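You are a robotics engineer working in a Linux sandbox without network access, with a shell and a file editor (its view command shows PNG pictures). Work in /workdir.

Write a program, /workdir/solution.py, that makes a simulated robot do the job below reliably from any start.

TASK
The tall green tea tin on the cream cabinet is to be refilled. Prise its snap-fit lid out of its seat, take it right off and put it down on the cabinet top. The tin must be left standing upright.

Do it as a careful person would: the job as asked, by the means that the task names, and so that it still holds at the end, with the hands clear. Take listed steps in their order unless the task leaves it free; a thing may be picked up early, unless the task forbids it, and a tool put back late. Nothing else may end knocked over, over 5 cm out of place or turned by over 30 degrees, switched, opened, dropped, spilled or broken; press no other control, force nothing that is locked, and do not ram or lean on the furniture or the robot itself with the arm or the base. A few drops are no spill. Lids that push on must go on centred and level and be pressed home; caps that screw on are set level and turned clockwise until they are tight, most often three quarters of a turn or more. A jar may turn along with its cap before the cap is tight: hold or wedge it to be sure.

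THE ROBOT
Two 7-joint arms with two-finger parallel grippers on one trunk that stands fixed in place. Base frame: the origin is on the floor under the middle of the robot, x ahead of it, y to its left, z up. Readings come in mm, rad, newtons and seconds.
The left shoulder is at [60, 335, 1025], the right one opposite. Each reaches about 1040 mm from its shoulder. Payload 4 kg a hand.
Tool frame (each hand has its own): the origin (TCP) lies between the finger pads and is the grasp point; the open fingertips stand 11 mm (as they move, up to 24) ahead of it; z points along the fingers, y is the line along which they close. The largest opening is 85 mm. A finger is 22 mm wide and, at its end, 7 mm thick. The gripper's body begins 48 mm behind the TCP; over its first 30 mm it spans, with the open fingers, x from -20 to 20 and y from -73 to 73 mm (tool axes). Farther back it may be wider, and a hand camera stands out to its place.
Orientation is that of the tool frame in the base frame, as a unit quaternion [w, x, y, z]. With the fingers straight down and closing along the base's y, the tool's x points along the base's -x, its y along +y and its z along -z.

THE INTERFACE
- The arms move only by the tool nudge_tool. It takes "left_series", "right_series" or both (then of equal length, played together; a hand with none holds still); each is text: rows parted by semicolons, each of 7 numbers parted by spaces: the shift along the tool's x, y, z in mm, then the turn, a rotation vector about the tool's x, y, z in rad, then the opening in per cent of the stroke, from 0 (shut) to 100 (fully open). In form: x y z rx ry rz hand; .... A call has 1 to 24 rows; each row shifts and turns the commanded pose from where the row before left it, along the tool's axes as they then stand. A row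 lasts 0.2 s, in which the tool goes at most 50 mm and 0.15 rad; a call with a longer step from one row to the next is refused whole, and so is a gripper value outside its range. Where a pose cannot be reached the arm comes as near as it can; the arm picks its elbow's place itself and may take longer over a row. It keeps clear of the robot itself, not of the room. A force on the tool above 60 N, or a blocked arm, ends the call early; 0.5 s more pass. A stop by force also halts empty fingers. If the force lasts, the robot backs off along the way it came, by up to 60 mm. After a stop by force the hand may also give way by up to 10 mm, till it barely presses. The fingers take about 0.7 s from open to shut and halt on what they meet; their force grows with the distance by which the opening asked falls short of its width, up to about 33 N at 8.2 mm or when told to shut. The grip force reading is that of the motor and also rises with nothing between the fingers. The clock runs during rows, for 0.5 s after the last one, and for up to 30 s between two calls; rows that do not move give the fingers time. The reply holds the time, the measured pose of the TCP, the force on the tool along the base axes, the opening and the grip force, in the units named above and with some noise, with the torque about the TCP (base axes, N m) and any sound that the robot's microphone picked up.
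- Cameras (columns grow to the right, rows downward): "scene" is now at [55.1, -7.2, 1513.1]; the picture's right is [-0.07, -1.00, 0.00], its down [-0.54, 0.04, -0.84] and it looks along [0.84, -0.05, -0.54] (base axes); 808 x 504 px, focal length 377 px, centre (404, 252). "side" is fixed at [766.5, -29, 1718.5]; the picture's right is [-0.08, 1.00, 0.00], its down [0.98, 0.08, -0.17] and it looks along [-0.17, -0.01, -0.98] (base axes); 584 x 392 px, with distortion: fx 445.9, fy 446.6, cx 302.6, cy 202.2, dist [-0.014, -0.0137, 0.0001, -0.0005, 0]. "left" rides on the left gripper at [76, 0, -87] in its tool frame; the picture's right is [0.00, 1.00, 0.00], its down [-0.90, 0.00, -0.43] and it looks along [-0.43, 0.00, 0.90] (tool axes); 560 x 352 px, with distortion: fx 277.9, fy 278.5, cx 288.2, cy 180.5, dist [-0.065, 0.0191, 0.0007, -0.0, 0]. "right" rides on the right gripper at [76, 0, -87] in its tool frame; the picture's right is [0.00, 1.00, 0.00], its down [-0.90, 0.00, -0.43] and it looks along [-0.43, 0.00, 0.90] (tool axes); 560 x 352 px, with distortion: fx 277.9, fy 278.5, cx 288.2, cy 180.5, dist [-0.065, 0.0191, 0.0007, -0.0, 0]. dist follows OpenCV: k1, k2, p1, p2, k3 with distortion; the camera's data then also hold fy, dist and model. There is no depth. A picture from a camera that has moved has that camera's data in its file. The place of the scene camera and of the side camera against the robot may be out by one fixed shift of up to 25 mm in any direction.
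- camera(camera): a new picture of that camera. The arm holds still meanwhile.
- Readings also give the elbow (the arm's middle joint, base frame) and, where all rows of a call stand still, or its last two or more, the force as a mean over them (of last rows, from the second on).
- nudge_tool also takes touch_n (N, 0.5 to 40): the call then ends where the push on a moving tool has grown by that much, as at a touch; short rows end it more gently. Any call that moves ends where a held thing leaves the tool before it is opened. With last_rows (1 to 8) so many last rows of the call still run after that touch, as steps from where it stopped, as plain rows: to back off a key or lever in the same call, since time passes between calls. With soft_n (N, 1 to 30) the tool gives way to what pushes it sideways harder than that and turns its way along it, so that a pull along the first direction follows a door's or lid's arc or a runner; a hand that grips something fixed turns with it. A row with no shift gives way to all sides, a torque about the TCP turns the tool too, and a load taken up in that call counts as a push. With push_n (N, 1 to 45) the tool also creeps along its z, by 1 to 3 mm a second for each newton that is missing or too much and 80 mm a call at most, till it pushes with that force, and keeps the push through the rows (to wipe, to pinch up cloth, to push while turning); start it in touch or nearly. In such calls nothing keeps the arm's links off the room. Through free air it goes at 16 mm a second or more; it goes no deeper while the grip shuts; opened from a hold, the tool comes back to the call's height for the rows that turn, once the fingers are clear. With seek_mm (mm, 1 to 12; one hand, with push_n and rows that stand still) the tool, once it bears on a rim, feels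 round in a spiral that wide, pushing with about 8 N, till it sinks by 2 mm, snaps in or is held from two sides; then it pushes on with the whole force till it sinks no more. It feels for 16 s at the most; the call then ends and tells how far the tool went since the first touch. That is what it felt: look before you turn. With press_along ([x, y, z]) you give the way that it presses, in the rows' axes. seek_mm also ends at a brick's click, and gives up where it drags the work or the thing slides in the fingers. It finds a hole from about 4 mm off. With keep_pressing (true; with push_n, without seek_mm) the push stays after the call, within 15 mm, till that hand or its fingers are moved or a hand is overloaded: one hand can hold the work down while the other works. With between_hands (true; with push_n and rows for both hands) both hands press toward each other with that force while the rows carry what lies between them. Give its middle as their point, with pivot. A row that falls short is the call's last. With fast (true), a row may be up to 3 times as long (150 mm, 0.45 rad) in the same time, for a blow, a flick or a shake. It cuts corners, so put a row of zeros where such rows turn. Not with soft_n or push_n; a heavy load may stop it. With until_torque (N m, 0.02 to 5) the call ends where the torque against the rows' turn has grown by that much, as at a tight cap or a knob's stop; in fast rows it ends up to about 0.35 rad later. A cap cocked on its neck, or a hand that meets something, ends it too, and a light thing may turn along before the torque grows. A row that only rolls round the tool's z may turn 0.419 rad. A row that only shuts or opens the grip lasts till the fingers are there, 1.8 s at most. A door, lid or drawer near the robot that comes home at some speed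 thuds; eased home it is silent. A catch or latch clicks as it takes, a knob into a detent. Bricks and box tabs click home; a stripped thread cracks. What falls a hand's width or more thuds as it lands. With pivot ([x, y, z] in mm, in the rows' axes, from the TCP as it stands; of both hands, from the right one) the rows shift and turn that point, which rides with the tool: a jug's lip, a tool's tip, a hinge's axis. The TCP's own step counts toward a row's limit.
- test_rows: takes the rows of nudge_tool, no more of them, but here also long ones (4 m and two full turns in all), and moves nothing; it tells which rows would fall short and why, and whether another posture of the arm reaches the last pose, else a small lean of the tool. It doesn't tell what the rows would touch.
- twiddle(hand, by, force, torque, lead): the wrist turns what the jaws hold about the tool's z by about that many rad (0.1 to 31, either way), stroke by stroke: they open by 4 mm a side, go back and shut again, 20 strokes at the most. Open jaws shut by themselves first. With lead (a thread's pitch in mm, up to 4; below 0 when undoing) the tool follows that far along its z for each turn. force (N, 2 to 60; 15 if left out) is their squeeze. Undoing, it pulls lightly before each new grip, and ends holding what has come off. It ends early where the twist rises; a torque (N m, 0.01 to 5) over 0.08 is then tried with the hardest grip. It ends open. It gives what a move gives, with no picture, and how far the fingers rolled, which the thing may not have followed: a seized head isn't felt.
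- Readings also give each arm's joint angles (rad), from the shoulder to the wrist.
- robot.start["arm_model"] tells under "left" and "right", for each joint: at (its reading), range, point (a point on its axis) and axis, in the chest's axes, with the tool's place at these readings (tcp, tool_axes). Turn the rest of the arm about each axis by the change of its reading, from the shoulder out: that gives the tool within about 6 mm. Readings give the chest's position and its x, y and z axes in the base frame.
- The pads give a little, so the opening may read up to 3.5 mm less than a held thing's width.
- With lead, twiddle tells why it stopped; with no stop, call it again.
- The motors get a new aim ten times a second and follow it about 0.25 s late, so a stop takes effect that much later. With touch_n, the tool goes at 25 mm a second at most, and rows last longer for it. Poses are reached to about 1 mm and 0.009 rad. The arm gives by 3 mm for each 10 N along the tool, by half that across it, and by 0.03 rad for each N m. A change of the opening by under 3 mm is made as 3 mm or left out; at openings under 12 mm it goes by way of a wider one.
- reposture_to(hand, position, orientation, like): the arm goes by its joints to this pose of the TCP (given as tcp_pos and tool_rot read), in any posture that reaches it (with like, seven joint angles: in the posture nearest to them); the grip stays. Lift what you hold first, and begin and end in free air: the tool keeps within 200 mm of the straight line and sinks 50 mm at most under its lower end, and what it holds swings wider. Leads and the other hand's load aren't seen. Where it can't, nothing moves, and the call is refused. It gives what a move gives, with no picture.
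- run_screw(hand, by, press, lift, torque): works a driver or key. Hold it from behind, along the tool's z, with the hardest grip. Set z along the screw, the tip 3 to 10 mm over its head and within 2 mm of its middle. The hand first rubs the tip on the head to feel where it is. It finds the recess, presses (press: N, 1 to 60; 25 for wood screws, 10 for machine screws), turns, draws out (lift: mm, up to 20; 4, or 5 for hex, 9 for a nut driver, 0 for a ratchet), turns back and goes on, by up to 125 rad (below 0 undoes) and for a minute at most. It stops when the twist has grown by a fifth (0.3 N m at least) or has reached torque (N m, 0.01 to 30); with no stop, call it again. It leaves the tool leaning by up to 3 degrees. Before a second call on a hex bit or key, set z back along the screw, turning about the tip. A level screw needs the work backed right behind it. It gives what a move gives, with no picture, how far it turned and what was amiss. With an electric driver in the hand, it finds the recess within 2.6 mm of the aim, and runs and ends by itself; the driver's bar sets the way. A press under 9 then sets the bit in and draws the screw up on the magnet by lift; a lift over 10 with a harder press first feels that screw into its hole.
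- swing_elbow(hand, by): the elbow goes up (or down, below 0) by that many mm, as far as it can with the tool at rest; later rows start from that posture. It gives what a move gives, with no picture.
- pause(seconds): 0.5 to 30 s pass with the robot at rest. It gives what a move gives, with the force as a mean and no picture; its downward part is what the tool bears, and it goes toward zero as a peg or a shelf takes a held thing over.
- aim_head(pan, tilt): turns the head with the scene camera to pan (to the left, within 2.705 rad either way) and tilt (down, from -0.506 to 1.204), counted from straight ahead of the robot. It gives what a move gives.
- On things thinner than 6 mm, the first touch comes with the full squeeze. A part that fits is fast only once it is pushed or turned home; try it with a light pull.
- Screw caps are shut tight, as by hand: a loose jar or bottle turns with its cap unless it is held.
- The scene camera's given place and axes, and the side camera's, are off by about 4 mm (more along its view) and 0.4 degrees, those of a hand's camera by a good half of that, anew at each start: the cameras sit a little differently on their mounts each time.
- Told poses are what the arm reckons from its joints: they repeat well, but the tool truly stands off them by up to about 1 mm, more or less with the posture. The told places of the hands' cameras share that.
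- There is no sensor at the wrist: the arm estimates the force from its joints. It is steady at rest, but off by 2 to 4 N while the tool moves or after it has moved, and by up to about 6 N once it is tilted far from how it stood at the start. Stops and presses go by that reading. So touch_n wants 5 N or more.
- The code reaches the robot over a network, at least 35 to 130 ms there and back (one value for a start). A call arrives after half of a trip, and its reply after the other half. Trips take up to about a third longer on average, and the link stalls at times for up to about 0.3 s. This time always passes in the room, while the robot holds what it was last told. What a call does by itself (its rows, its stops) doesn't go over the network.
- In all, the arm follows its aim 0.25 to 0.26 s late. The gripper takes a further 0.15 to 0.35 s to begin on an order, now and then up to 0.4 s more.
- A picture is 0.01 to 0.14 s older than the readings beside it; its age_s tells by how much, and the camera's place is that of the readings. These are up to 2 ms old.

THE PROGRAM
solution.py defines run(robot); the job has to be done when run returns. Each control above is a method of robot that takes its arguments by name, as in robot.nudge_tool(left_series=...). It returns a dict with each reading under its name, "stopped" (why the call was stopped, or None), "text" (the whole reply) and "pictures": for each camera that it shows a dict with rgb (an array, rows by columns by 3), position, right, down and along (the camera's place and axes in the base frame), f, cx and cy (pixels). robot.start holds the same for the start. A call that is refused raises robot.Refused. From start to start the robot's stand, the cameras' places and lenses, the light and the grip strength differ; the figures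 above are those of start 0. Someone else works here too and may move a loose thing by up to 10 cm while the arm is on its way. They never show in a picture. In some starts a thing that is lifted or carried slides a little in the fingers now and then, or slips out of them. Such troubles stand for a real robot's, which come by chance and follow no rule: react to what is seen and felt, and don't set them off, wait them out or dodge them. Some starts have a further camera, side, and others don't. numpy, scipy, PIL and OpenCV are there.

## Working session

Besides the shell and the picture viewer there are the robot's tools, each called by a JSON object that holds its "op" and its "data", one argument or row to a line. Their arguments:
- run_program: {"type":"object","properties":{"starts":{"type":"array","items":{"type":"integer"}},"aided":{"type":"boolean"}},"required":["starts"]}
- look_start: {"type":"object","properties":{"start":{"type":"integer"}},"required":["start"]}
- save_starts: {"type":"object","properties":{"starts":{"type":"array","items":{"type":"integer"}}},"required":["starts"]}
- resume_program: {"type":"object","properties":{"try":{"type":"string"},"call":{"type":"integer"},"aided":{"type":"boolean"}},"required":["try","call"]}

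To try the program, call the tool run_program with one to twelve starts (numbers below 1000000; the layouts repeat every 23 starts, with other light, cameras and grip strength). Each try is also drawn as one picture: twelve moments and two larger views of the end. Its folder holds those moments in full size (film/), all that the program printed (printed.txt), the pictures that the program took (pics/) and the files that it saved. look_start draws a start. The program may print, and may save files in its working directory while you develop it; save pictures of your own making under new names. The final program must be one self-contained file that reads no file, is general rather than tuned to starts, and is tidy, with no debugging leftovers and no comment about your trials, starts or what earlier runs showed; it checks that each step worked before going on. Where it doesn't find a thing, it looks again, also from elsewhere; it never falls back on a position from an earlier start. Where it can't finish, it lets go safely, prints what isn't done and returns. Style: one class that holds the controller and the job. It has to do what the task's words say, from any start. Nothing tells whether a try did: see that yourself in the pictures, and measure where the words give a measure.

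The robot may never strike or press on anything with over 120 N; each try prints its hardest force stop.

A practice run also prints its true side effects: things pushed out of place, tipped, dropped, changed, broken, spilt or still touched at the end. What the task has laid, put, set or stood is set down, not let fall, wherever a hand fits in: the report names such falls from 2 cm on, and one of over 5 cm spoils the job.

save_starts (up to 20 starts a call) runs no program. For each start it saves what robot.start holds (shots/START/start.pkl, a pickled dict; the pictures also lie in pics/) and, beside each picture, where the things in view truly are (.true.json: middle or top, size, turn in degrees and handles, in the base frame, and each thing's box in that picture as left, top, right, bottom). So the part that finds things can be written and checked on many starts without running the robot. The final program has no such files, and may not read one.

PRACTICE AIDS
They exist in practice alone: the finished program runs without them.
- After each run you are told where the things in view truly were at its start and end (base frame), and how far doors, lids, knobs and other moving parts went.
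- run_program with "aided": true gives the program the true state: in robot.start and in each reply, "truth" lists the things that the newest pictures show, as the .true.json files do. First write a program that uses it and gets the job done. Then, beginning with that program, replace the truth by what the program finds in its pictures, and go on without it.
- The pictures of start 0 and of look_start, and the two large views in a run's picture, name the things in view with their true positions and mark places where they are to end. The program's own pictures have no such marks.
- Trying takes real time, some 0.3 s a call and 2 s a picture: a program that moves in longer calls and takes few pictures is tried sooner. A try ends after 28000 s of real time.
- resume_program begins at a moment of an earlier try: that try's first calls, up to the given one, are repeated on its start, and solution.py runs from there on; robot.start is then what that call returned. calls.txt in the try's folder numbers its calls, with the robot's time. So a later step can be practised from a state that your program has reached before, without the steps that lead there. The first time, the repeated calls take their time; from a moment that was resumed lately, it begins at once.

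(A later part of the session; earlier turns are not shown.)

View /workdir/runs/024_start9/film.png

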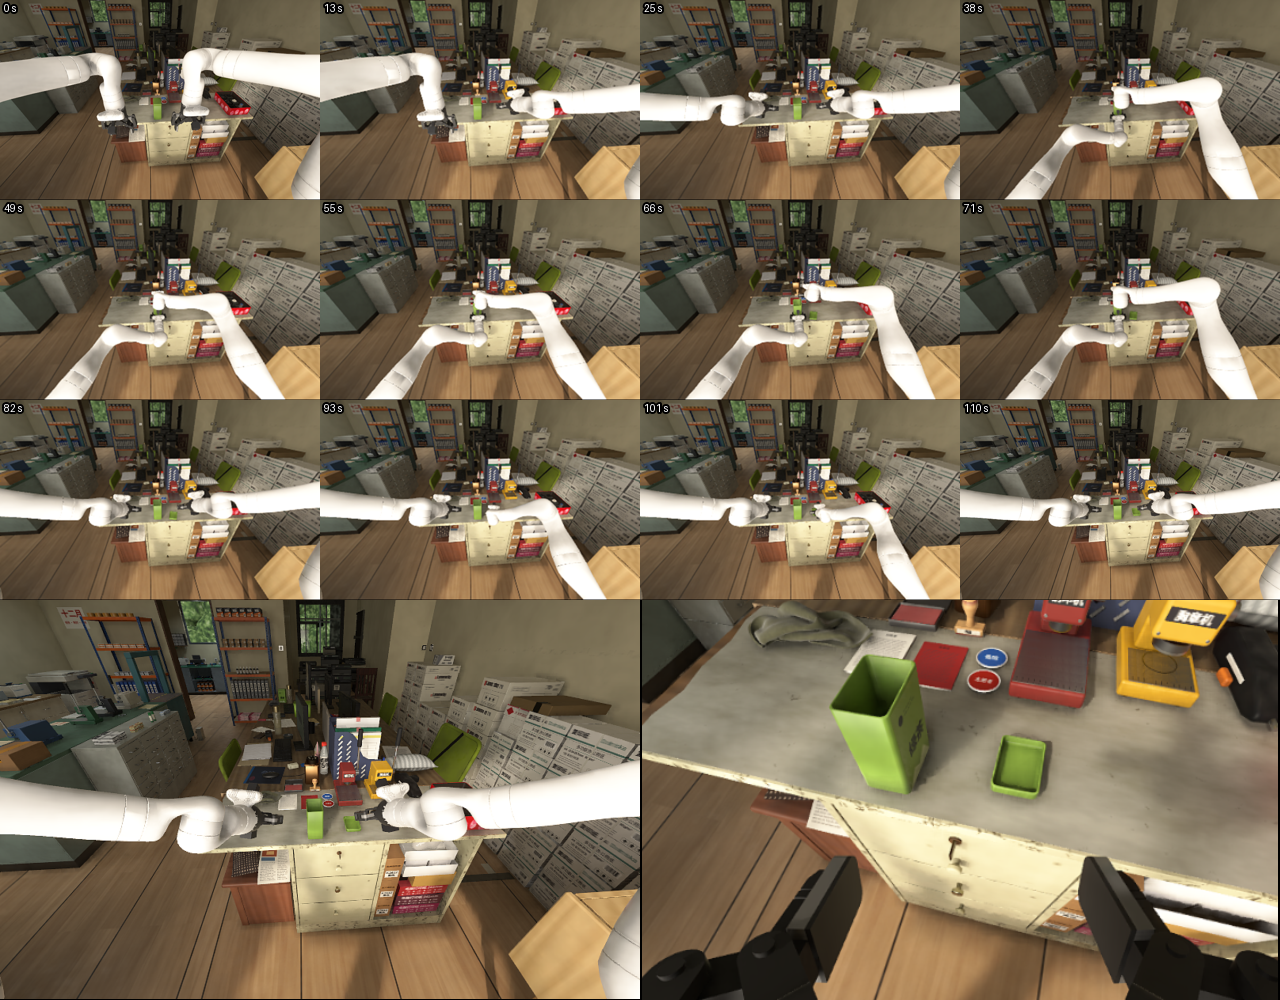

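```bash
cd /workdir && grep -v " cam " runs/024_start9/log.txt | sed 's/ spot [^|]*|//; s/nudge //; s/ q\[[^]]*\]//' | awk '/PRISE/{p=1} p' | cut -c1-150 | sed -n '1,4p;18,60p'; ls runs/024_start9 runs/024_start9/film
```

```text
   PRISE True m0.00 tin[891,-51,833]y0t0 lid[891,-50,949]y0t0
31 59.0 R[880.4,-131.8,957.0] F[1,-1,1] M0.01 o69.9/27 tin[891,-51,832]y0t0 lid[891,-131,949]y0t0  
32 60.3 R[880.6,-131.8,956.2] F[2,-2,2] M-0.04 o85.2/0 tin[891,-51,833]y0t0 lid[878,-196,764]y-13t180  
33 pause 61.9 L[863.8,-51.3,813.3] F[2,2,3] M-0.35 o69.9/27 R[880.5,-131.9,956.2] F[2,-2,2] M-0.03 o85.2/0 tin[891,-51,833]y0t0 lid[878,-196,764]y-13t
47 82.5 L[660.2,118.7,1038.9] F[1,2,0] M-0.17 o85.2/0 R[661.4,-221.7,1040.4] F[2,-2,-0] M0.08 o85.2/0 tin[890,-51,832]y0t0 lid[878,-196,764]y-13t180  
   SIGHT True [887.7,-51.1,755.9] y0.9 m0.99 n11 | tin[890,-51,832]y0t0 lid[878,-196,764]y-13t180
   FIND_LOOSE_LID [875.2,-198.6,755.9] y-13.9 m0.99 tin[890,-51,832]y0t0 lid[878,-196,764]y-13t180
   PLAN_PICK ((0.61, 10.0), (array([ 865.44531594, -196.20844272,  775.20 m0.00 tin[890,-51,832]y0t0 lid[878,-196,764]y-13t180
51 85.0 R[810.7,-182.5,989.2] F[0,-1,2] M-0.04 o85.2/0 tin[890,-51,832]y0t0 lid[878,-196,764]y-13t180  
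52 86.8 R[810.2,-183.2,855.3] F[1,-2,0] M0.06 o85.2/0 tin[890,-51,832]y0t0 lid[878,-196,764]y-13t180  
   PLAN_PICK ((0.61, 10.0), (array([ 868.03402379, -194.67897656,  775.20 m0.00 tin[890,-51,832]y0t0 lid[878,-196,764]y-13t180
54 88.0 R[868.1,-194.8,806.3] F[0,1,2] M-0.02 o85.2/0 tin[890,-51,832]y0t0 lid[878,-196,764]y-13t180  
55 89.8 R[867.5,-195.1,778.0] F[3,-1,2] M0.16 o85.2/0 tin[890,-51,832]y0t0 lid[878,-196,764]y-13t180  
56 90.7 R[868.8,-194.9,775.3] F[0,0,3] M-0.26 o85.2/0 tin[890,-51,832]y0t0 lid[878,-196,764]y-13t180  
57 92.4 R[868.7,-195.0,775.3] F[1,-0,3] M-0.22 o69.9/28 tin[890,-51,832]y0t0 lid[878,-197,764]y-14t180  
58 93.4 R[868.3,-195.3,801.1] F[3,-2,0] M-0.03 o69.9/28 tin[890,-51,832]y0t0 lid[878,-197,790]y-13t180  
59 95.3 R[917.5,-231.2,801.1] F[1,-1,1] M0.03 o69.9/28 tin[890,-51,832]y0t0 lid[927,-230,790]y1t180  
60 96.8 R[917.5,-231.2,800.9] F[1,-1,1] M0.02 o69.9/28 tin[890,-51,832]y0t0 lid[927,-230,790]y1t180  
61 100.9 R[917.2,-231.1,775.2] F[2,-2,1] M-0.01 o69.9/28 tin[890,-51,832]y0t0 lid[927,-230,764]y1t180  row 18 (right hand): the force on the tool chan
62 102.3 R[917.2,-231.1,775.3] F[1,-2,2] M-0.03 o69.9/28 tin[890,-51,832]y0t0 lid[927,-230,764]y1t180  row 5 (right hand): the force on the tool chang
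   RETAKE_LID None m0.00 tin[890,-51,832]y0t0 lid[927,-230,764]y1t180
63 103.5 R[917.0,-231.0,774.8] F[2,-2,1] M-0.05 o85.2/0   
64 106.3 R[916.5,-231.7,988.3] F[2,-1,1] M-0.01 o85.2/0   
65 109.0 R[657.3,-222.4,1038.6] F[0,-0,2] M-0.24 o85.2/0   
66 109.7 L[657.6,118.7,1038.7] F[-1,3,1] M-0.18 o85.2/0 R[657.5,-222.5,1038.7] F[0,-0,2] M-0.2 o85.2/0   
   SIGHT True [887.8,-51.4,755.9] y1.2 m0.99 n11 | 
   FIND_LOOSE_LID [924.8,-231.6,755.9] y0.6 m0.99 
runs/024_start9:
calls.txt
film
film.png
log.txt
pics
pictruth.json
printed.txt
solution.py

runs/024_start9/film:
00_0s.png
01_13s.png
02_25s.png
03_38s.png
04_49s.png
05_55s.png
06_66s.png
07_71s.png
08_82s.png
09_93s.png
10_101s.png
11_110s.png
```

```bash
cd /workdir && awk 'length>120{print FILENAME": "FNR}' main.py; python3 -m pyflakes main.py 2>&1 | head; python3 - <<'E'
import re
s=open('/workdir/main.py').read()
for n in set(re.findall(r'def (\w+)',s))|set(re.findall(r'\b([A-Z][A-Z_]{2,})\b',s)):
    if len(re.findall(r'\b'+n+r'\b',s))<2: print('unused',n)
E
sed -n '1,46p;180,202p;368,665p' main.py
```

```text
python3.13: No module named pyflakes
unused INTER_LINEAR
unused CC_STAT_AREA
unused MORPH_CROSS
unused __init__
unused RETR_EXTERNAL
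unused CHAIN_APPROX_NONE
"""Open the green tea tin and put its lid down on the cabinet top.

One hand holds the tin low down; the other takes the lid by its sides and levers one long edge up
till it pops. Tin and lid are found by fitting a rounded box to the green outlines in the pictures.

Lengths are in mm and angles in rad, in the base frame. A box's pose is [x, y, z of its underside,
yaw of its long side]; a hand's pose is (position, rotation matrix).
"""
from itertools import permutations, product

import cv2
import numpy as np
from scipy.optimize import least_squares
from scipy.spatial.transform import Rotation

UP = np.array([0.0, 0.0, 1.0])
POSE_TO_MM = np.array([1.0, 1.0, 1.0, 50.0])
SIDES = {"right": -1, "left": 1}

# The tin's shape.
LENGTH, WIDTH, EDGE_RADIUS = 100.0, 70.0, 6.0
BODY_HEIGHT, LID_HEIGHT = 155.0, 18.0
TIN_HEIGHT = BODY_HEIGHT + LID_HEIGHT

# The robot. Openings are in per cent; a tip's lead is how far it stands ahead of the TCP.
OPEN, FEELING, SHUT = 100, 55, 0
TIP_LEAD_GRIPPING, TIP_LEAD_FEELING, TIP_LEAD_SHUT = 16.6, 22.0, 24.0
FINGER_WIDTH = 22.0
SHOULDER = np.array([60.0, 335.0, 1025.0])
WRIST_TO_TCP, WRIST_REACH = 310.0, 722.0
CAMERA_UP_POSTURE = [-0.2, 0.75, -1.1, 1.75, 1.8, 1.0, -1.7]

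# The job. A lid grip is (pitch of the hand, distance of the TCP short of the lid's middle).
# A bite is how much lower the pads are set for prising, so that one of them can bear on the tin's body.
HOLD_PITCH, HOLD_HEIGHT, HOLD_DEPTH = 0.12, 55.0, 22.0
LID_GRIPS = ((0.61, 10.0), (0.52, 18.0), (0.44, 26.0))
WORKTOP_LEVELS = (500.0, 1100.0)
BITES = (4.0, 6.0, 0.0)
LIFT = 30.0
TOUCH_FORCE = 6.0
GOOD_MATCH = 0.66
ATTEMPTS = 6


class TinOpener:
    """The controller and the job."""
                return min(height, previous)
            previous = height
        return None

    def withdraw(self, hand):
        """Open the hand and take it clear of the tin to its lookout."""
        self.set_jaws(hand, OPEN)
        lookout = self.lookout_pose(hand)
        if hand == self.holder and self.holder_is_low:
            clear = self.shifted(self.aim[hand], back=90)
            self.holder_is_low = False
        else:
            clear = self.shifted(self.aim[hand], up=max(0.0, lookout[0][2] - 50 - self.aim[hand][0][2]))
        self.go(hand, clear, 20.0, tolerance=20.0)
        self.go(hand, lookout, tolerance=20.0)

    def stand_back(self):
        self.withdraw(self.opener)
        self.withdraw(self.holder)

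    # ---------------------------------------------------------------- vision

    def look(self, camera):
        raise RuntimeError("no bare place for the lid is in view")

    # ---------------------------------------------------------------- the job

    def find_tin(self):
        """Find the tin with the head, moving the arms out of its view if need be; then measure it from near."""
        for pan, needed in ((None, 0.9), (0.0, 0.85), (0.5, 0.8), (-0.5, 0.8), (0.0, GOOD_MATCH)):
            if pan is not None:
                self.readings = self.robot.aim_head(pan=pan, tilt=0.65)
                self.move({hand: (position + [0, 40 * SIDES[hand], 0], axes)
                           for hand, (position, axes) in self.aim.items()})
            view = self.look("scene")
            self.tin = self.find_box(view, TIN_HEIGHT, *WORKTOP_LEVELS)
            if self.tin is not None and self.match(view, self.tin, TIN_HEIGHT) > needed:
                break
        else:
            raise RuntimeError("the tin is not in view")
        for hand in SIDES:
            position, axes = self.lookout_pose(hand)
            self.readings = self.robot.reposture_to(
                hand=hand, position=position.tolist(), like=CAMERA_UP_POSTURE,
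                orientation=np.roll(Rotation.from_matrix(axes).as_quat(), 1).tolist())
            self.aim[hand] = self.pose(hand)
        self.survey_tin()

    def survey_tin(self):
        """Measure the tin from the lookouts; if it is not seen there, ask the head where to look."""
        for attempt in range(3):
            if self.sight_tin(SIDES):
                return
            self.sight_tin(["scene"])
            self.move({hand: self.shifted(self.lookout_pose(hand), up=30 * (attempt + 1)) for hand in SIDES})
        raise RuntimeError("the tin is no longer in view")

    def share_out_hands(self, openers):
        """The opening hand, the holding hand and the lid grip that suit the tin's place."""
        def cost(plan):
            (opener, holder), grip = plan
            stretch = max(self.stretch(opener, self.shifted(self.lid_pose(self.seat(), grip), up=LIFT)),
                          self.stretch(holder, self.hold_pose()) - 10)
            return max(stretch, 680) + 15 * LID_GRIPS.index(grip) + 10 * (opener != self.opener)

        pairs = [pair for pair in permutations(SIDES) if pair[0] in openers]
        hands, grip = min(product(pairs, LID_GRIPS), key=cost)
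        return *hands, grip

    def approach_tin(self):
        """Bring the holding hand round the tin in stages, looking before each; False if the tin got away."""
        self.holder_is_low = True
        self.go(self.holder, self.shifted(self.hold_pose(), up=20, back=140))
        self.go(self.opener, self.overhead_pose())
        for back, leeway in ((55, 25), (0, 12)):
            before = self.tin
            if not self.sight_tin(SIDES) or np.linalg.norm((self.tin - before) * POSE_TO_MM) > leeway:
                return False
            self.go(self.holder, self.shifted(self.hold_pose(), back=back), 12.0)
        return True

    def hold_tin(self):
        """Plan the job for the tin's place and take hold of it; start over if it has been moved meanwhile."""
        openers = SIDES
        for _ in range(ATTEMPTS):
            self.opener, self.holder, self.grip = self.share_out_hands(openers)
            try:
                self.choose_spot()
                if self.approach_tin() and abs(self.set_jaws(self.holder, SHUT) - WIDTH) < 5:
                    break
                print("The tin is not where it was; looking again.")
            except RuntimeError as problem:
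                print(f"Changing hands, as {problem}.")
                openers = [self.holder]
            self.stand_back()
            self.survey_tin()
        else:
            raise RuntimeError("the tin could not be held")
        seen, match = self.fit_box(self.look(self.opener), self.tin, TIN_HEIGHT)
        if match > GOOD_MATCH:
            self.tin = seen
        # The jaws have centred the tin, so they tell its middle plane better than a camera.
        self.tin[:3] = self.from_box(self.tin, self.to_box(self.tin, self.pose(self.holder)[0]) * [0, 1, 0])

    def feel_level(self):
        """Touch the lid's top with the fingertips to learn the heights exactly."""
        self.opening[self.opener] = FEELING
        above = self.shifted(self.lid_pose(self.seat(), self.grip), up=LID_HEIGHT + 16)
        self.go(self.opener, above)
        touch = self.touch_down(self.opener, above[0][2] - 35)
        if touch is None:
            raise RuntimeError("the lid was not felt where it was seen")
        self.level = touch - self.tip_depth(self.grip[0], TIP_LEAD_FEELING) - TIN_HEIGHT
        self.tin[2] = self.spot[2] = self.level
        self.go(self.opener, above)
        self.set_jaws(self.opener, OPEN)

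    def grip_lid(self, pose):
        """Come down round the lid and shut the jaws; True if they have it by its width."""
        hand = self.opener
        self.go(hand, self.shifted(pose, up=LIFT))
        if not self.move({hand: self.shifted(pose, up=3)}, 5.0, touch_n=TOUCH_FORCE + 2):
            return False
        if self.pose(hand)[0][2] > pose[0][2] + 6:
            return False
        self.aim[hand] = self.pose(hand)[0], self.aim[hand][1]
        self.move({hand: pose}, 2.0)
        return abs(self.set_jaws(hand, SHUT) - WIDTH) < 6

    def prise(self, way):
        """Press the tin down, lever one long edge of the lid up and lift; True if the lid came away."""
        start, rest = dict(self.aim), self.pose(self.opener)[1]
        axis = self.heading(self.tin[3]) * way

        def levered(hand, up, roll=0.0):
            return start[hand][0] + up * UP, Rotation.from_rotvec(axis * roll).as_matrix() @ start[hand][1]

        def spread():
            return self.pose(self.opener)[0][2] - self.pose(self.holder)[0][2]

        seated = spread()
        for stage in range(1, 9):
            roll = 0.022 * stage
            moved = self.move({self.opener: levered(self.opener, 3 + stage / 2, roll),
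                               self.holder: levered(self.holder, -10, -0.6 * roll)}, 10.0)
            rolled = Rotation.from_matrix(self.pose(self.opener)[1] @ rest.T).as_rotvec() @ axis
            if not moved or "pop" in str(self.readings.get("heard")) or rolled > max(0.8 * roll, 0.03):
                break
        self.move({self.opener: levered(self.opener, 18, roll / 2), self.holder: levered(self.holder, -14)}, 15.0)
        free = spread() > seated + 10
        self.move({self.opener: levered(self.opener, LIFT if free else 0), self.holder: levered(self.holder, -3)}, 8.0)
        return free

    def holds_lid(self):
        return self.opening[self.opener] == SHUT and self.readings[self.opener + "_opening"] >= 8

    def carry(self, goal):
        """Carry the lid to a pose; False if it has left the fingers."""
        for _ in range(3):
            if not self.holds_lid():
                return False
            moved = self.move({self.opener: goal}, 25.0)
            if not moved or self.readings[self.opener + "_opening"] < WIDTH - 4:
                self.readings = self.robot.pause(seconds=1.0)
            if np.linalg.norm(self.pose(self.opener)[0] - goal[0]) < 8:
                return self.holds_lid()
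        raise RuntimeError("the lid cannot be carried to its place")

    def put_lid_down(self):
        """Carry the lifted lid over to its spot and lower it till the top bears it."""
        down = self.lid_pose(self.spot, self.grip)
        over = self.shifted(down, up=self.aim[self.opener][0][2] - down[0][2])
        if self.carry(over) and self.carry(self.shifted(down, up=25)):
            if self.touch_down(self.opener, down[0][2] - 18) is None and self.holds_lid():
                raise RuntimeError("the cabinet top was not felt under the lid")
        self.lid_was_set_down = self.holds_lid()
        if not self.lid_was_set_down:
            print("The lid slipped out of the fingers.")

    def lid_on_tin(self):
        """Look down on the tin; return the lid's pose if it lies there, be it askew."""
        self.go(self.opener, self.overhead_pose())
        view = self.look(self.opener)
        fits = []
        for aside, yaw in product((0.0, -20.0, 20.0), (0.0, -0.4, 0.4)):
            lid, match = self.fit_box(view, self.seat() + [0, aside, 0, yaw], LID_HEIGHT)
            if match > GOOD_MATCH:
                # The open tin has the lid's outline too, but it is dark inside.
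                dim, bright = np.percentile(view["rgb"][self.silhouette(view, lid, LID_HEIGHT), 1], (20, 80))
                fits.append((lid, match * (dim > 0.4 * bright)))
        return self.best_fit(fits)

    def take_lid_off(self):
        """Prise the lid off and put it down, starting over for as long as it is on the tin."""
        lid = self.seat()
        for attempt in range(ATTEMPTS):
            if np.linalg.norm((lid - self.seat()) * POSE_TO_MM) < 6:
                pose = self.shifted(self.lid_pose(self.seat(), self.grip), up=-BITES[attempt // 2])
            else:
                pose = self.lid_pose(lid, self.grip)
            if self.grip_lid(pose) and self.prise((-1) ** attempt):
                self.put_lid_down()
            self.withdraw(self.opener)
            lid = None if self.lid_was_set_down else self.lid_on_tin()
            if lid is None:
                return
            print("The lid is on the tin; taking it again.")
        raise RuntimeError("the lid does not come off")

    def find_loose_lid(self):
        """The pose of the lid lying flat on the cabinet top, with the open tin seen standing upright."""
        for up, back in ((0, 0), (70, 30), (130, -110)):
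            self.move({hand: self.shifted(self.lookout_pose(hand), up, back) for hand in SIDES})
            if self.sight_tin(SIDES, BODY_HEIGHT):
                for hand in (self.opener, self.holder):
                    lid = self.find_box(self.look(hand), LID_HEIGHT, self.level, self.level)
                    if lid is not None and self.to_box(self.tin, lid[:3])[1] * SIDES[hand] > -WIDTH / 2:
                        return lid
        raise RuntimeError("the pictures do not show the tin upright with the lid flat on the cabinet top")

    def plan_pick(self, hand, lid):
        """A grip and a pose that take the lid off the cabinet top while keeping clear of the tin, or None."""
        hand_plan = [[along, side * half, 0] for side in (-1, 0, 1)
                     for along, half in ((15, 52), (-10, 62), *product(range(-25, -300, -25), [75]))]
        for skew, grip in product((0.0, 0.15, -0.15), LID_GRIPS):
            yaw = lid[3] + skew
            pose = self.lid_pose(lid, grip)[0], self.tool_axes(yaw, grip[0])
            points = self.to_box(self.tin, self.from_box(np.append(pose[0], yaw), hand_plan))
            clearance = (np.abs(points[:, :2]) - [LENGTH / 2, WIDTH / 2]).max(axis=1).min()
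            if clearance > 8 and self.stretch(hand, pose) < WRIST_REACH:
                return grip, pose
        return None

    def slide_lid(self, hand, lid):
        """Press the shut fingers on the lid and draw it away from the tin's side."""
        pitch, outward = LID_GRIPS[-1][0], self.heading(self.tin[3] + SIDES[hand] * np.pi / 2)
        axes = self.tool_axes(self.tin[3] - 0.45 * SIDES[hand], pitch)
        tips = lid[:3] + 4 * outward + UP * (LID_HEIGHT + self.tip_depth(pitch, 0.0))
        on_lid = self.shifted((tips, axes), back=TIP_LEAD_SHUT)
        self.opening[hand] = SHUT
        self.go(hand, self.shifted(on_lid, up=TIN_HEIGHT + 40))
        self.go(hand, self.shifted(on_lid, up=15), 20.0)
        touch = self.touch_down(hand, on_lid[0][2] - LID_HEIGHT)
        if touch is not None:
            self.move({hand: (np.append(on_lid[0][:2], touch - 1.5) + 55 * outward, axes)}, 5.0)
        self.go(hand, self.shifted(self.aim[hand], up=TIN_HEIGHT + 40))

    def retake_lid(self, hand, lid, plan):
        """Pick the fallen lid up, after a closer look, and put it down."""
        if hand != self.opener:
            self.opener, self.holder = hand, self.opener
            self.choose_spot()
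        near = self.shifted(plan[1], up=40, back=70)
        self.go(hand, self.shifted(near, up=self.tin[2] + TIN_HEIGHT + 60 - near[0][2]))
        self.go(hand, near)
        lid = self.best_fit([self.fit_box(self.look(hand), lid, LID_HEIGHT)])
        plan = None if lid is None else self.plan_pick(hand, lid)
        if plan is not None:
            self.grip, pose = plan
            if self.grip_lid(pose) and self.carry(self.shifted(pose, up=25)):
                self.put_lid_down()

    def check_result(self):
        """See that the tin stands and the lid lies on the top; if it fell there, set it down properly."""
        for _ in range(ATTEMPTS):
            lid = self.find_loose_lid()
            if self.lid_was_set_down:
                return
            aside = self.to_box(self.tin, lid[:3])[1]
            hand = "left" if aside > 0 else "right"
            plan = self.plan_pick(hand, lid)
            if plan is not None:
                self.retake_lid(hand, lid, plan)
            elif WIDTH - 5 < abs(aside) < 2 * WIDTH:
                self.slide_lid(hand, lid)
            else:
                break
            self.withdraw(hand)
        raise RuntimeError("the lid lies on the cabinet top where it fell, and no hand gets a grip on it")

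    def let_go(self):
        """Lower the lid if it is in the hand, then open both hands and take them clear."""
        for hand in (self.opener, self.holder):
            try:
                if hand == self.opener and self.holds_lid():
                    self.touch_down(hand, self.tin[2])
                self.withdraw(hand)
            except (RuntimeError, self.robot.Refused) as problem:
                print(f"The {hand} hand could not be taken clear: {problem}.")

    def run(self):
        steps = [("find the tin", self.find_tin),
                 ("hold the tin", self.hold_tin),
                 ("feel for the lid", self.feel_level),
                 ("prise the lid off and put it down", self.take_lid_off),
                 ("let go of the tin", self.stand_back),
                 ("make sure of lid and tin", self.check_result)]
        for index, (_, step) in enumerate(steps):
            try:
                step()
            except (RuntimeError, self.robot.Refused) as problem:
                if index > 0:
                    self.let_go()
                print(f"Stopped: {problem}. Not done: {', '.join(name for name, _ in steps[index:])}.")
                return
        print("Done: the tin stands open and its lid lies on the cabinet top.")


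def run(robot):
    TinOpener(robot).run()
```

```bash
cd /workdir && cp main.py solution.py && grep -c -i -E "truth|open\(|debug" solution.py; md5sum solution.py; python3 -c "import solution"
```

```text
0
e3be1001267300b27c7766a4d8a869f8  solution.py
```

{"op": "run_program", "data": {
  "starts": [100,101,102,103,104,105,106,107,108,109,110,111],
  "aided": false
}}

```text
start 100: the program ran to its end; ended at 83 s after 46 calls; force stops 0; side effects: none; picture: runs/025_start100/film.png
truly, at the start (base frame, mm): green tea tin middle [890.0, 0.0, 832.0], turned 0.0 degrees
truly, at the end (base frame, mm): green tea tin middle [891.0, -2.0, 832.0], turned 0.0 degrees; green tea tin lid middle [927.0, -178.0, 764.0], turned 1.0 degrees; cream cabinet top drawer key middle [821.0, -98.0, 684.0], turned to -0.0 degrees (shut 0.0, open 90.0)
truly, parts that move: cream cabinet top drawer key turns from 0 (shut) to 90 (open) degrees: -0 at the start, -0 to -0 on the way, -0 at the end; cream cabinet top drawer slides from 0 (shut) to 285 (open) mm: 0 at the start, 0 to 0 on the way, 0 at the end; seal embosser ram slides from -1 (shut) to 31 (open) mm: -1 at the start, -1 to -1 on the way, -1 at the end; seal embosser lever turns from 0 (shut) to 70 (open) degrees: 0 at the start, 0 to 0 on the way, 0 at the end; badge press ram slides from -1 (shut) to 31 (open) mm: -1 at the start, -1 to -1 on the way, -1 at the end; cream cabinet middle drawer slides from 0 (shut) to 285 (open) mm: 0 at the start, 0 to 0 on the way, 0 at the end
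Done: the tin stands open and its lid lies on the cabinet top.

start 101: the program ran to its end; ended at 83 s after 47 calls; force stops 0; side effects: none; picture: runs/025_start101/film.png
truly, at the start (base frame, mm): green tea tin middle [890.0, -50.0, 832.0], turned 0.0 degrees
truly, at the end (base frame, mm): green tea tin middle [890.0, -50.0, 832.0], turned 0.0 degrees; green tea tin lid middle [932.0, -228.0, 764.0], turned 1.0 degrees; cream cabinet top drawer key middle [821.0, -148.0, 684.0], turned to -0.0 degrees (shut 0.0, open 90.0)
truly, parts that move: cream cabinet top drawer key turns from 0 (shut) to 90 (open) degrees: -0 at the start, -0 to -0 on the way, -0 at the end; cream cabinet top drawer slides from 0 (shut) to 285 (open) mm: 0 at the start, 0 to 0 on the way, 0 at the end; seal embosser ram slides from -1 (shut) to 31 (open) mm: -1 at the start, -1 to -1 on the way, -1 at the end; seal embosser lever turns from 0 (shut) to 70 (open) degrees: 0 at the start, 0 to 0 on the way, 0 at the end; badge press ram slides from -1 (shut) to 31 (open) mm: -1 at the start, -1 to -1 on the way, -1 at the end; badge press lever turns from 0 (shut) to 70 (open) degrees: 0 at the start, 0 to 0 on the way, 0 at the end; cream cabinet middle drawer slides from 0 (shut) to 285 (open) mm: 0 at the start, 0 to 0 on the way, 0 at the end
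Done: the tin stands open and its lid lies on the cabinet top.

start 102: the program ran to its end; ended at 85 s after 46 calls; force stops 0; side effects: none; picture: runs/025_start102/film.png
truly, at the start (base frame, mm): green tea tin middle [890.0, 0.0, 832.0], turned 0.0 degrees
truly, at the end (base frame, mm): green tea tin middle [891.0, 2.0, 832.0], turned 0.0 degrees; green tea tin lid middle [928.0, -176.0, 764.0], turned 1.0 degrees; cream cabinet top drawer key middle [821.0, -98.0, 684.0], turned to -0.0 degrees (shut 0.0, open 90.0)
truly, parts that move: cream cabinet top drawer key turns from 0 (shut) to 90 (open) degrees: -0 at the start, -0 to -0 on the way, -0 at the end; cream cabinet top drawer slides from 0 (shut) to 285 (open) mm: 0 at the start, 0 to 0 on the way, 0 at the end; seal embosser ram slides from -1 (shut) to 31 (open) mm: -1 at the start, -1 to -1 on the way, -1 at the end; seal embosser lever turns from 0 (shut) to 70 (open) degrees: 0 at the start, 0 to 0 on the way, 0 at the end; badge press ram slides from -1 (shut) to 31 (open) mm: -1 at the start, -1 to -1 on the way, -1 at the end; cream cabinet middle drawer slides from 0 (shut) to 285 (open) mm: 0 at the start, 0 to 0 on the way, 0 at the end
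Done: the tin stands open and its lid lies on the cabinet top.

start 103: the program ran to its end; ended at 81 s after 46 calls; force stops 0; side effects: none; picture: runs/025_start103/film.png
truly, at the start (base frame, mm): green tea tin middle [890.0, -50.0, 832.0], turned 0.0 degrees
truly, at the end (base frame, mm): green tea tin middle [891.0, -52.0, 832.0], turned 0.0 degrees; green tea tin lid middle [930.0, -228.0, 764.0], turned 0.0 degrees; cream cabinet top drawer key middle [821.0, -148.0, 684.0], turned to -0.0 degrees (shut 0.0, open 90.0)
truly, parts that move: cream cabinet top drawer key turns from 0 (shut) to 90 (open) degrees: -0 at the start, -0 to -0 on the way, -0 at the end; cream cabinet top drawer slides from 0 (shut) to 285 (open) mm: 0 at the start, 0 to 0 on the way, 0 at the end; seal embosser ram slides from -1 (shut) to 31 (open) mm: -1 at the start, -1 to -1 on the way, -1 at the end; seal embosser lever turns from 0 (shut) to 70 (open) degrees: 0 at the start, 0 to 0 on the way, 0 at the end; badge press ram slides from -1 (shut) to 31 (open) mm: -1 at the start, -1 to -1 on the way, -1 at the end; badge press lever turns from 0 (shut) to 70 (open) degrees: 0 at the start, 0 to 0 on the way, 0 at the end; cream cabinet middle drawer slides from 0 (shut) to 285 (open) mm: 0 at the start, 0 to 0 on the way, 0 at the end
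Done: the tin stands open and its lid lies on the cabinet top.

start 104: the program ran to its end; ended at 83 s after 47 calls; force stops 0; side effects: none; picture: runs/025_start104/film.png
truly, at the start (base frame, mm): green tea tin middle [890.0, 0.0, 832.0], turned 0.0 degrees
truly, at the end (base frame, mm): green tea tin middle [890.0, 1.0, 832.0], turned 0.0 degrees; green tea tin lid middle [928.0, -176.0, 764.0], turned 0.0 degrees; cream cabinet top drawer key middle [821.0, -98.0, 684.0], turned to -0.0 degrees (shut 0.0, open 90.0)
truly, parts that move: cream cabinet top drawer key turns from 0 (shut) to 90 (open) degrees: -0 at the start, -0 to -0 on the way, -0 at the end; cream cabinet top drawer slides from 0 (shut) to 285 (open) mm: 0 at the start, 0 to 0 on the way, 0 at the end; seal embosser ram slides from -1 (shut) to 31 (open) mm: -1 at the start, -1 to -1 on the way, -1 at the end; seal embosser lever turns from 0 (shut) to 70 (open) degrees: 0 at the start, 0 to 0 on the way, 0 at the end; badge press ram slides from -1 (shut) to 31 (open) mm: -1 at the start, -1 to -1 on the way, -1 at the end; badge press lever turns from 0 (shut) to 70 (open) degrees: 0 at the start, 0 to 0 on the way, 0 at the end; cream cabinet middle drawer slides from 0 (shut) to 285 (open) mm: 0 at the start, 0 to 0 on the way, 0 at the end
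Done: the tin stands open and its lid lies on the cabinet top.

start 105: the program ran to its end; ended at 84 s after 47 calls; force stops 0; side effects: none; picture: runs/025_start105/film.png
truly, at the start (base frame, mm): green tea tin middle [890.0, 0.0, 832.0], turned 0.0 degrees
truly, at the end (base frame, mm): green tea tin middle [891.0, -2.0, 832.0], turned 0.0 degrees; green tea tin lid middle [927.0, -180.0, 764.0], turned 2.0 degrees; cream cabinet top drawer key middle [821.0, -98.0, 684.0], turned to -0.0 degrees (shut 0.0, open 90.0)
truly, parts that move: cream cabinet top drawer key turns from 0 (shut) to 90 (open) degrees: -0 at the start, -0 to -0 on the way, -0 at the end; cream cabinet top drawer slides from 0 (shut) to 285 (open) mm: 0 at the start, 0 to 0 on the way, 0 at the end; seal embosser ram slides from -1 (shut) to 31 (open) mm: -1 at the start, -1 to -1 on the way, -1 at the end; seal embosser lever turns from 0 (shut) to 70 (open) degrees: 0 at the start, 0 to 0 on the way, 0 at the end; badge press ram slides from -1 (shut) to 31 (open) mm: -1 at the start, -1 to -1 on the way, -1 at the end; cream cabinet middle drawer slides from 0 (shut) to 285 (open) mm: 0 at the start, 0 to 0 on the way, 0 at the end
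Done: the tin stands open and its lid lies on the cabinet top.

start 106: the program ran to its end; ended at 79 s after 46 calls; force stops 0; side effects: none; picture: runs/025_start106/film.png
truly, at the start (base frame, mm): green tea tin middle [890.0, 0.0, 832.0], turned 0.0 degrees; green tea tin lid middle [890.0, 0.0, 919.0], turned 0.0 degrees
truly, at the end (base frame, mm): green tea tin middle [891.0, -1.0, 832.0], turned 0.0 degrees; green tea tin lid middle [929.0, -176.0, 764.0], turned 1.0 degrees; cream cabinet top drawer key middle [821.0, -98.0, 684.0], turned to -0.0 degrees (shut 0.0, open 90.0)
truly, parts that move: cream cabinet top drawer key turns from 0 (shut) to 90 (open) degrees: -0 at the start, -0 to -0 on the way, -0 at the end; cream cabinet top drawer slides from 0 (shut) to 285 (open) mm: 0 at the start, 0 to 0 on the way, 0 at the end; seal embosser ram slides from -1 (shut) to 31 (open) mm: -1 at the start, -1 to -1 on the way, -1 at the end; seal embosser lever turns from 0 (shut) to 70 (open) degrees: 0 at the start, 0 to 0 on the way, 0 at the end; badge press ram slides from -1 (shut) to 31 (open) mm: -1 at the start, -1 to -1 on the way, -1 at the end; badge press lever turns from 0 (shut) to 70 (open) degrees: 0 at the start, 0 to 0 on the way, 0 at the end; cream cabinet middle drawer slides from 0 (shut) to 285 (open) mm: 0 at the start, 0 to 0 on the way, 0 at the end
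Done: the tin stands open and its lid lies on the cabinet top.

start 107: the program ran to its end; ended at 83 s after 47 calls; force stops 0; side effects: none; picture: runs/025_start107/film.png
truly, at the start (base frame, mm): green tea tin middle [890.0, 0.0, 832.0], turned 0.0 degrees
truly, at the end (base frame, mm): green tea tin middle [891.0, 0.0, 832.0], turned 0.0 degrees; green tea tin lid middle [927.0, -180.0, 764.0], turned 0.0 degrees; cream cabinet top drawer key middle [821.0, -98.0, 684.0], turned to -0.0 degrees (shut 0.0, open 90.0)
truly, parts that move: cream cabinet top drawer key turns from 0 (shut) to 90 (open) degrees: -0 at the start, -0 to -0 on the way, -0 at the end; cream cabinet top drawer slides from 0 (shut) to 285 (open) mm: 0 at the start, 0 to 0 on the way, 0 at the end; seal embosser ram slides from -1 (shut) to 31 (open) mm: -1 at the start, -1 to -1 on the way, -1 at the end; seal embosser lever turns from 0 (shut) to 70 (open) degrees: 0 at the start, 0 to 0 on the way, 0 at the end; badge press ram slides from -1 (shut) to 31 (open) mm: -1 at the start, -1 to -1 on the way, -1 at the end; cream cabinet middle drawer slides from 0 (shut) to 285 (open) mm: 0 at the start, 0 to 0 on the way, 0 at the end
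Done: the tin stands open and its lid lies on the cabinet top.

start 108: the program ran to its end; ended at 83 s after 47 calls; force stops 0; side effects: none; picture: runs/025_start108/film.png
truly, at the start (base frame, mm): green tea tin middle [890.0, 0.0, 832.0], turned 0.0 degrees
truly, at the end (base frame, mm): green tea tin middle [891.0, -1.0, 832.0], turned 0.0 degrees; green tea tin lid middle [929.0, -178.0, 764.0], turned 1.0 degrees; cream cabinet top drawer key middle [821.0, -98.0, 684.0], turned to -0.0 degrees (shut 0.0, open 90.0)
truly, parts that move: cream cabinet top drawer key turns from 0 (shut) to 90 (open) degrees: -0 at the start, -0 to -0 on the way, -0 at the end; cream cabinet top drawer slides from 0 (shut) to 285 (open) mm: 0 at the start, 0 to 0 on the way, 0 at the end; seal embosser ram slides from -1 (shut) to 31 (open) mm: -1 at the start, -1 to -1 on the way, -1 at the end; seal embosser lever turns from 0 (shut) to 70 (open) degrees: 0 at the start, 0 to 0 on the way, 0 at the end; badge press ram slides from -1 (shut) to 31 (open) mm: -1 at the start, -1 to -1 on the way, -1 at the end; badge press lever turns from 0 (shut) to 70 (open) degrees: 0 at the start, 0 to 0 on the way, 0 at the end; cream cabinet middle drawer slides from 0 (shut) to 285 (open) mm: 0 at the start, 0 to 0 on the way, 0 at the end
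Done: the tin stands open and its lid lies on the cabinet top.

start 109: the program ran to its end; ended at 84 s after 47 calls; force stops 0; side effects: none; picture: runs/025_start109/film.png
truly, at the start (base frame, mm): green tea tin middle [890.0, 0.0, 832.0], turned 0.0 degrees
truly, at the end (base frame, mm): green tea tin middle [891.0, 1.0, 832.0], turned 0.0 degrees; green tea tin lid middle [928.0, -179.0, 764.0], turned 0.0 degrees; cream cabinet top drawer key middle [821.0, -98.0, 684.0], turned to -0.0 degrees (shut 0.0, open 90.0)
truly, parts that move: cream cabinet top drawer key turns from 0 (shut) to 90 (open) degrees: -0 at the start, -0 to -0 on the way, -0 at the end; cream cabinet top drawer slides from 0 (shut) to 285 (open) mm: 0 at the start, 0 to 0 on the way, 0 at the end; seal embosser ram slides from -1 (shut) to 31 (open) mm: -1 at the start, -1 to -1 on the way, -1 at the end; seal embosser lever turns from 0 (shut) to 70 (open) degrees: 0 at the start, 0 to 0 on the way, 0 at the end; badge press ram slides from -1 (shut) to 31 (open) mm: -1 at the start, -1 to -1 on the way, -1 at the end; badge press lever turns from 0 (shut) to 70 (open) degrees: 0 at the start, 0 to 0 on the way, 0 at the end; cream cabinet middle drawer slides from 0 (shut) to 285 (open) mm: 0 at the start, 0 to 0 on the way, 0 at the end
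Done: the tin stands open and its lid lies on the cabinet top.

start 110: the program ran to its end; ended at 84 s after 47 calls; force stops 0; side effects: none; picture: runs/025_start110/film.png
truly, at the start (base frame, mm): green tea tin middle [890.0, 0.0, 832.0], turned 0.0 degrees
truly, at the end (base frame, mm): green tea tin middle [891.0, -1.0, 832.0], turned 0.0 degrees; green tea tin lid middle [928.0, -177.0, 764.0], turned 1.0 degrees; cream cabinet top drawer key middle [821.0, -98.0, 684.0], turned to -0.0 degrees (shut 0.0, open 90.0)
truly, parts that move: cream cabinet top drawer key turns from 0 (shut) to 90 (open) degrees: -0 at the start, -0 to -0 on the way, -0 at the end; cream cabinet top drawer slides from 0 (shut) to 285 (open) mm: 0 at the start, 0 to 0 on the way, 0 at the end; seal embosser ram slides from -1 (shut) to 31 (open) mm: -1 at the start, -1 to -1 on the way, -1 at the end; seal embosser lever turns from 0 (shut) to 70 (open) degrees: 0 at the start, 0 to 0 on the way, 0 at the end; badge press ram slides from -1 (shut) to 31 (open) mm: -1 at the start, -1 to -1 on the way, -1 at the end; badge press lever turns from 0 (shut) to 70 (open) degrees: 0 at the start, 0 to 0 on the way, 0 at the end; cream cabinet middle drawer slides from 0 (shut) to 285 (open) mm: 0 at the start, 0 to 0 on the way, 0 at the end
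Done: the tin stands open and its lid lies on the cabinet top.

start 111: the program ran to its end; ended at 84 s after 47 calls; force stops 0; side effects: none; picture: runs/025_start111/film.png
truly, at the start (base frame, mm): green tea tin middle [890.0, 0.0, 832.0], turned 0.0 degrees
truly, at the end (base frame, mm): green tea tin middle [891.0, 2.0, 832.0], turned 0.0 degrees; green tea tin lid middle [930.0, -177.0, 764.0], turned 1.0 degrees; cream cabinet top drawer key middle [821.0, -98.0, 684.0], turned to -0.0 degrees (shut 0.0, open 90.0)
truly, parts that move: cream cabinet top drawer key turns from 0 (shut) to 90 (open) degrees: -0 at the start, -0 to -0 on the way, -0 at the end; cream cabinet top drawer slides from 0 (shut) to 285 (open) mm: 0 at the start, 0 to 0 on the way, 0 at the end; seal embosser ram slides from -1 (shut) to 31 (open) mm: -1 at the start, -1 to -1 on the way, -1 at the end; seal embosser lever turns from 0 (shut) to 70 (open) degrees: 0 at the start, 0 to 0 on the way, 0 at the end; badge press ram slides from -1 (shut) to 31 (open) mm: -1 at the start, -1 to -1 on the way, -1 at the end; cream cabinet middle drawer slides from 0 (shut) to 285 (open) mm: 0 at the start, 0 to 0 on the way, 0 at the end
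Done: the tin stands open and its lid lies on the cabinet top.
```

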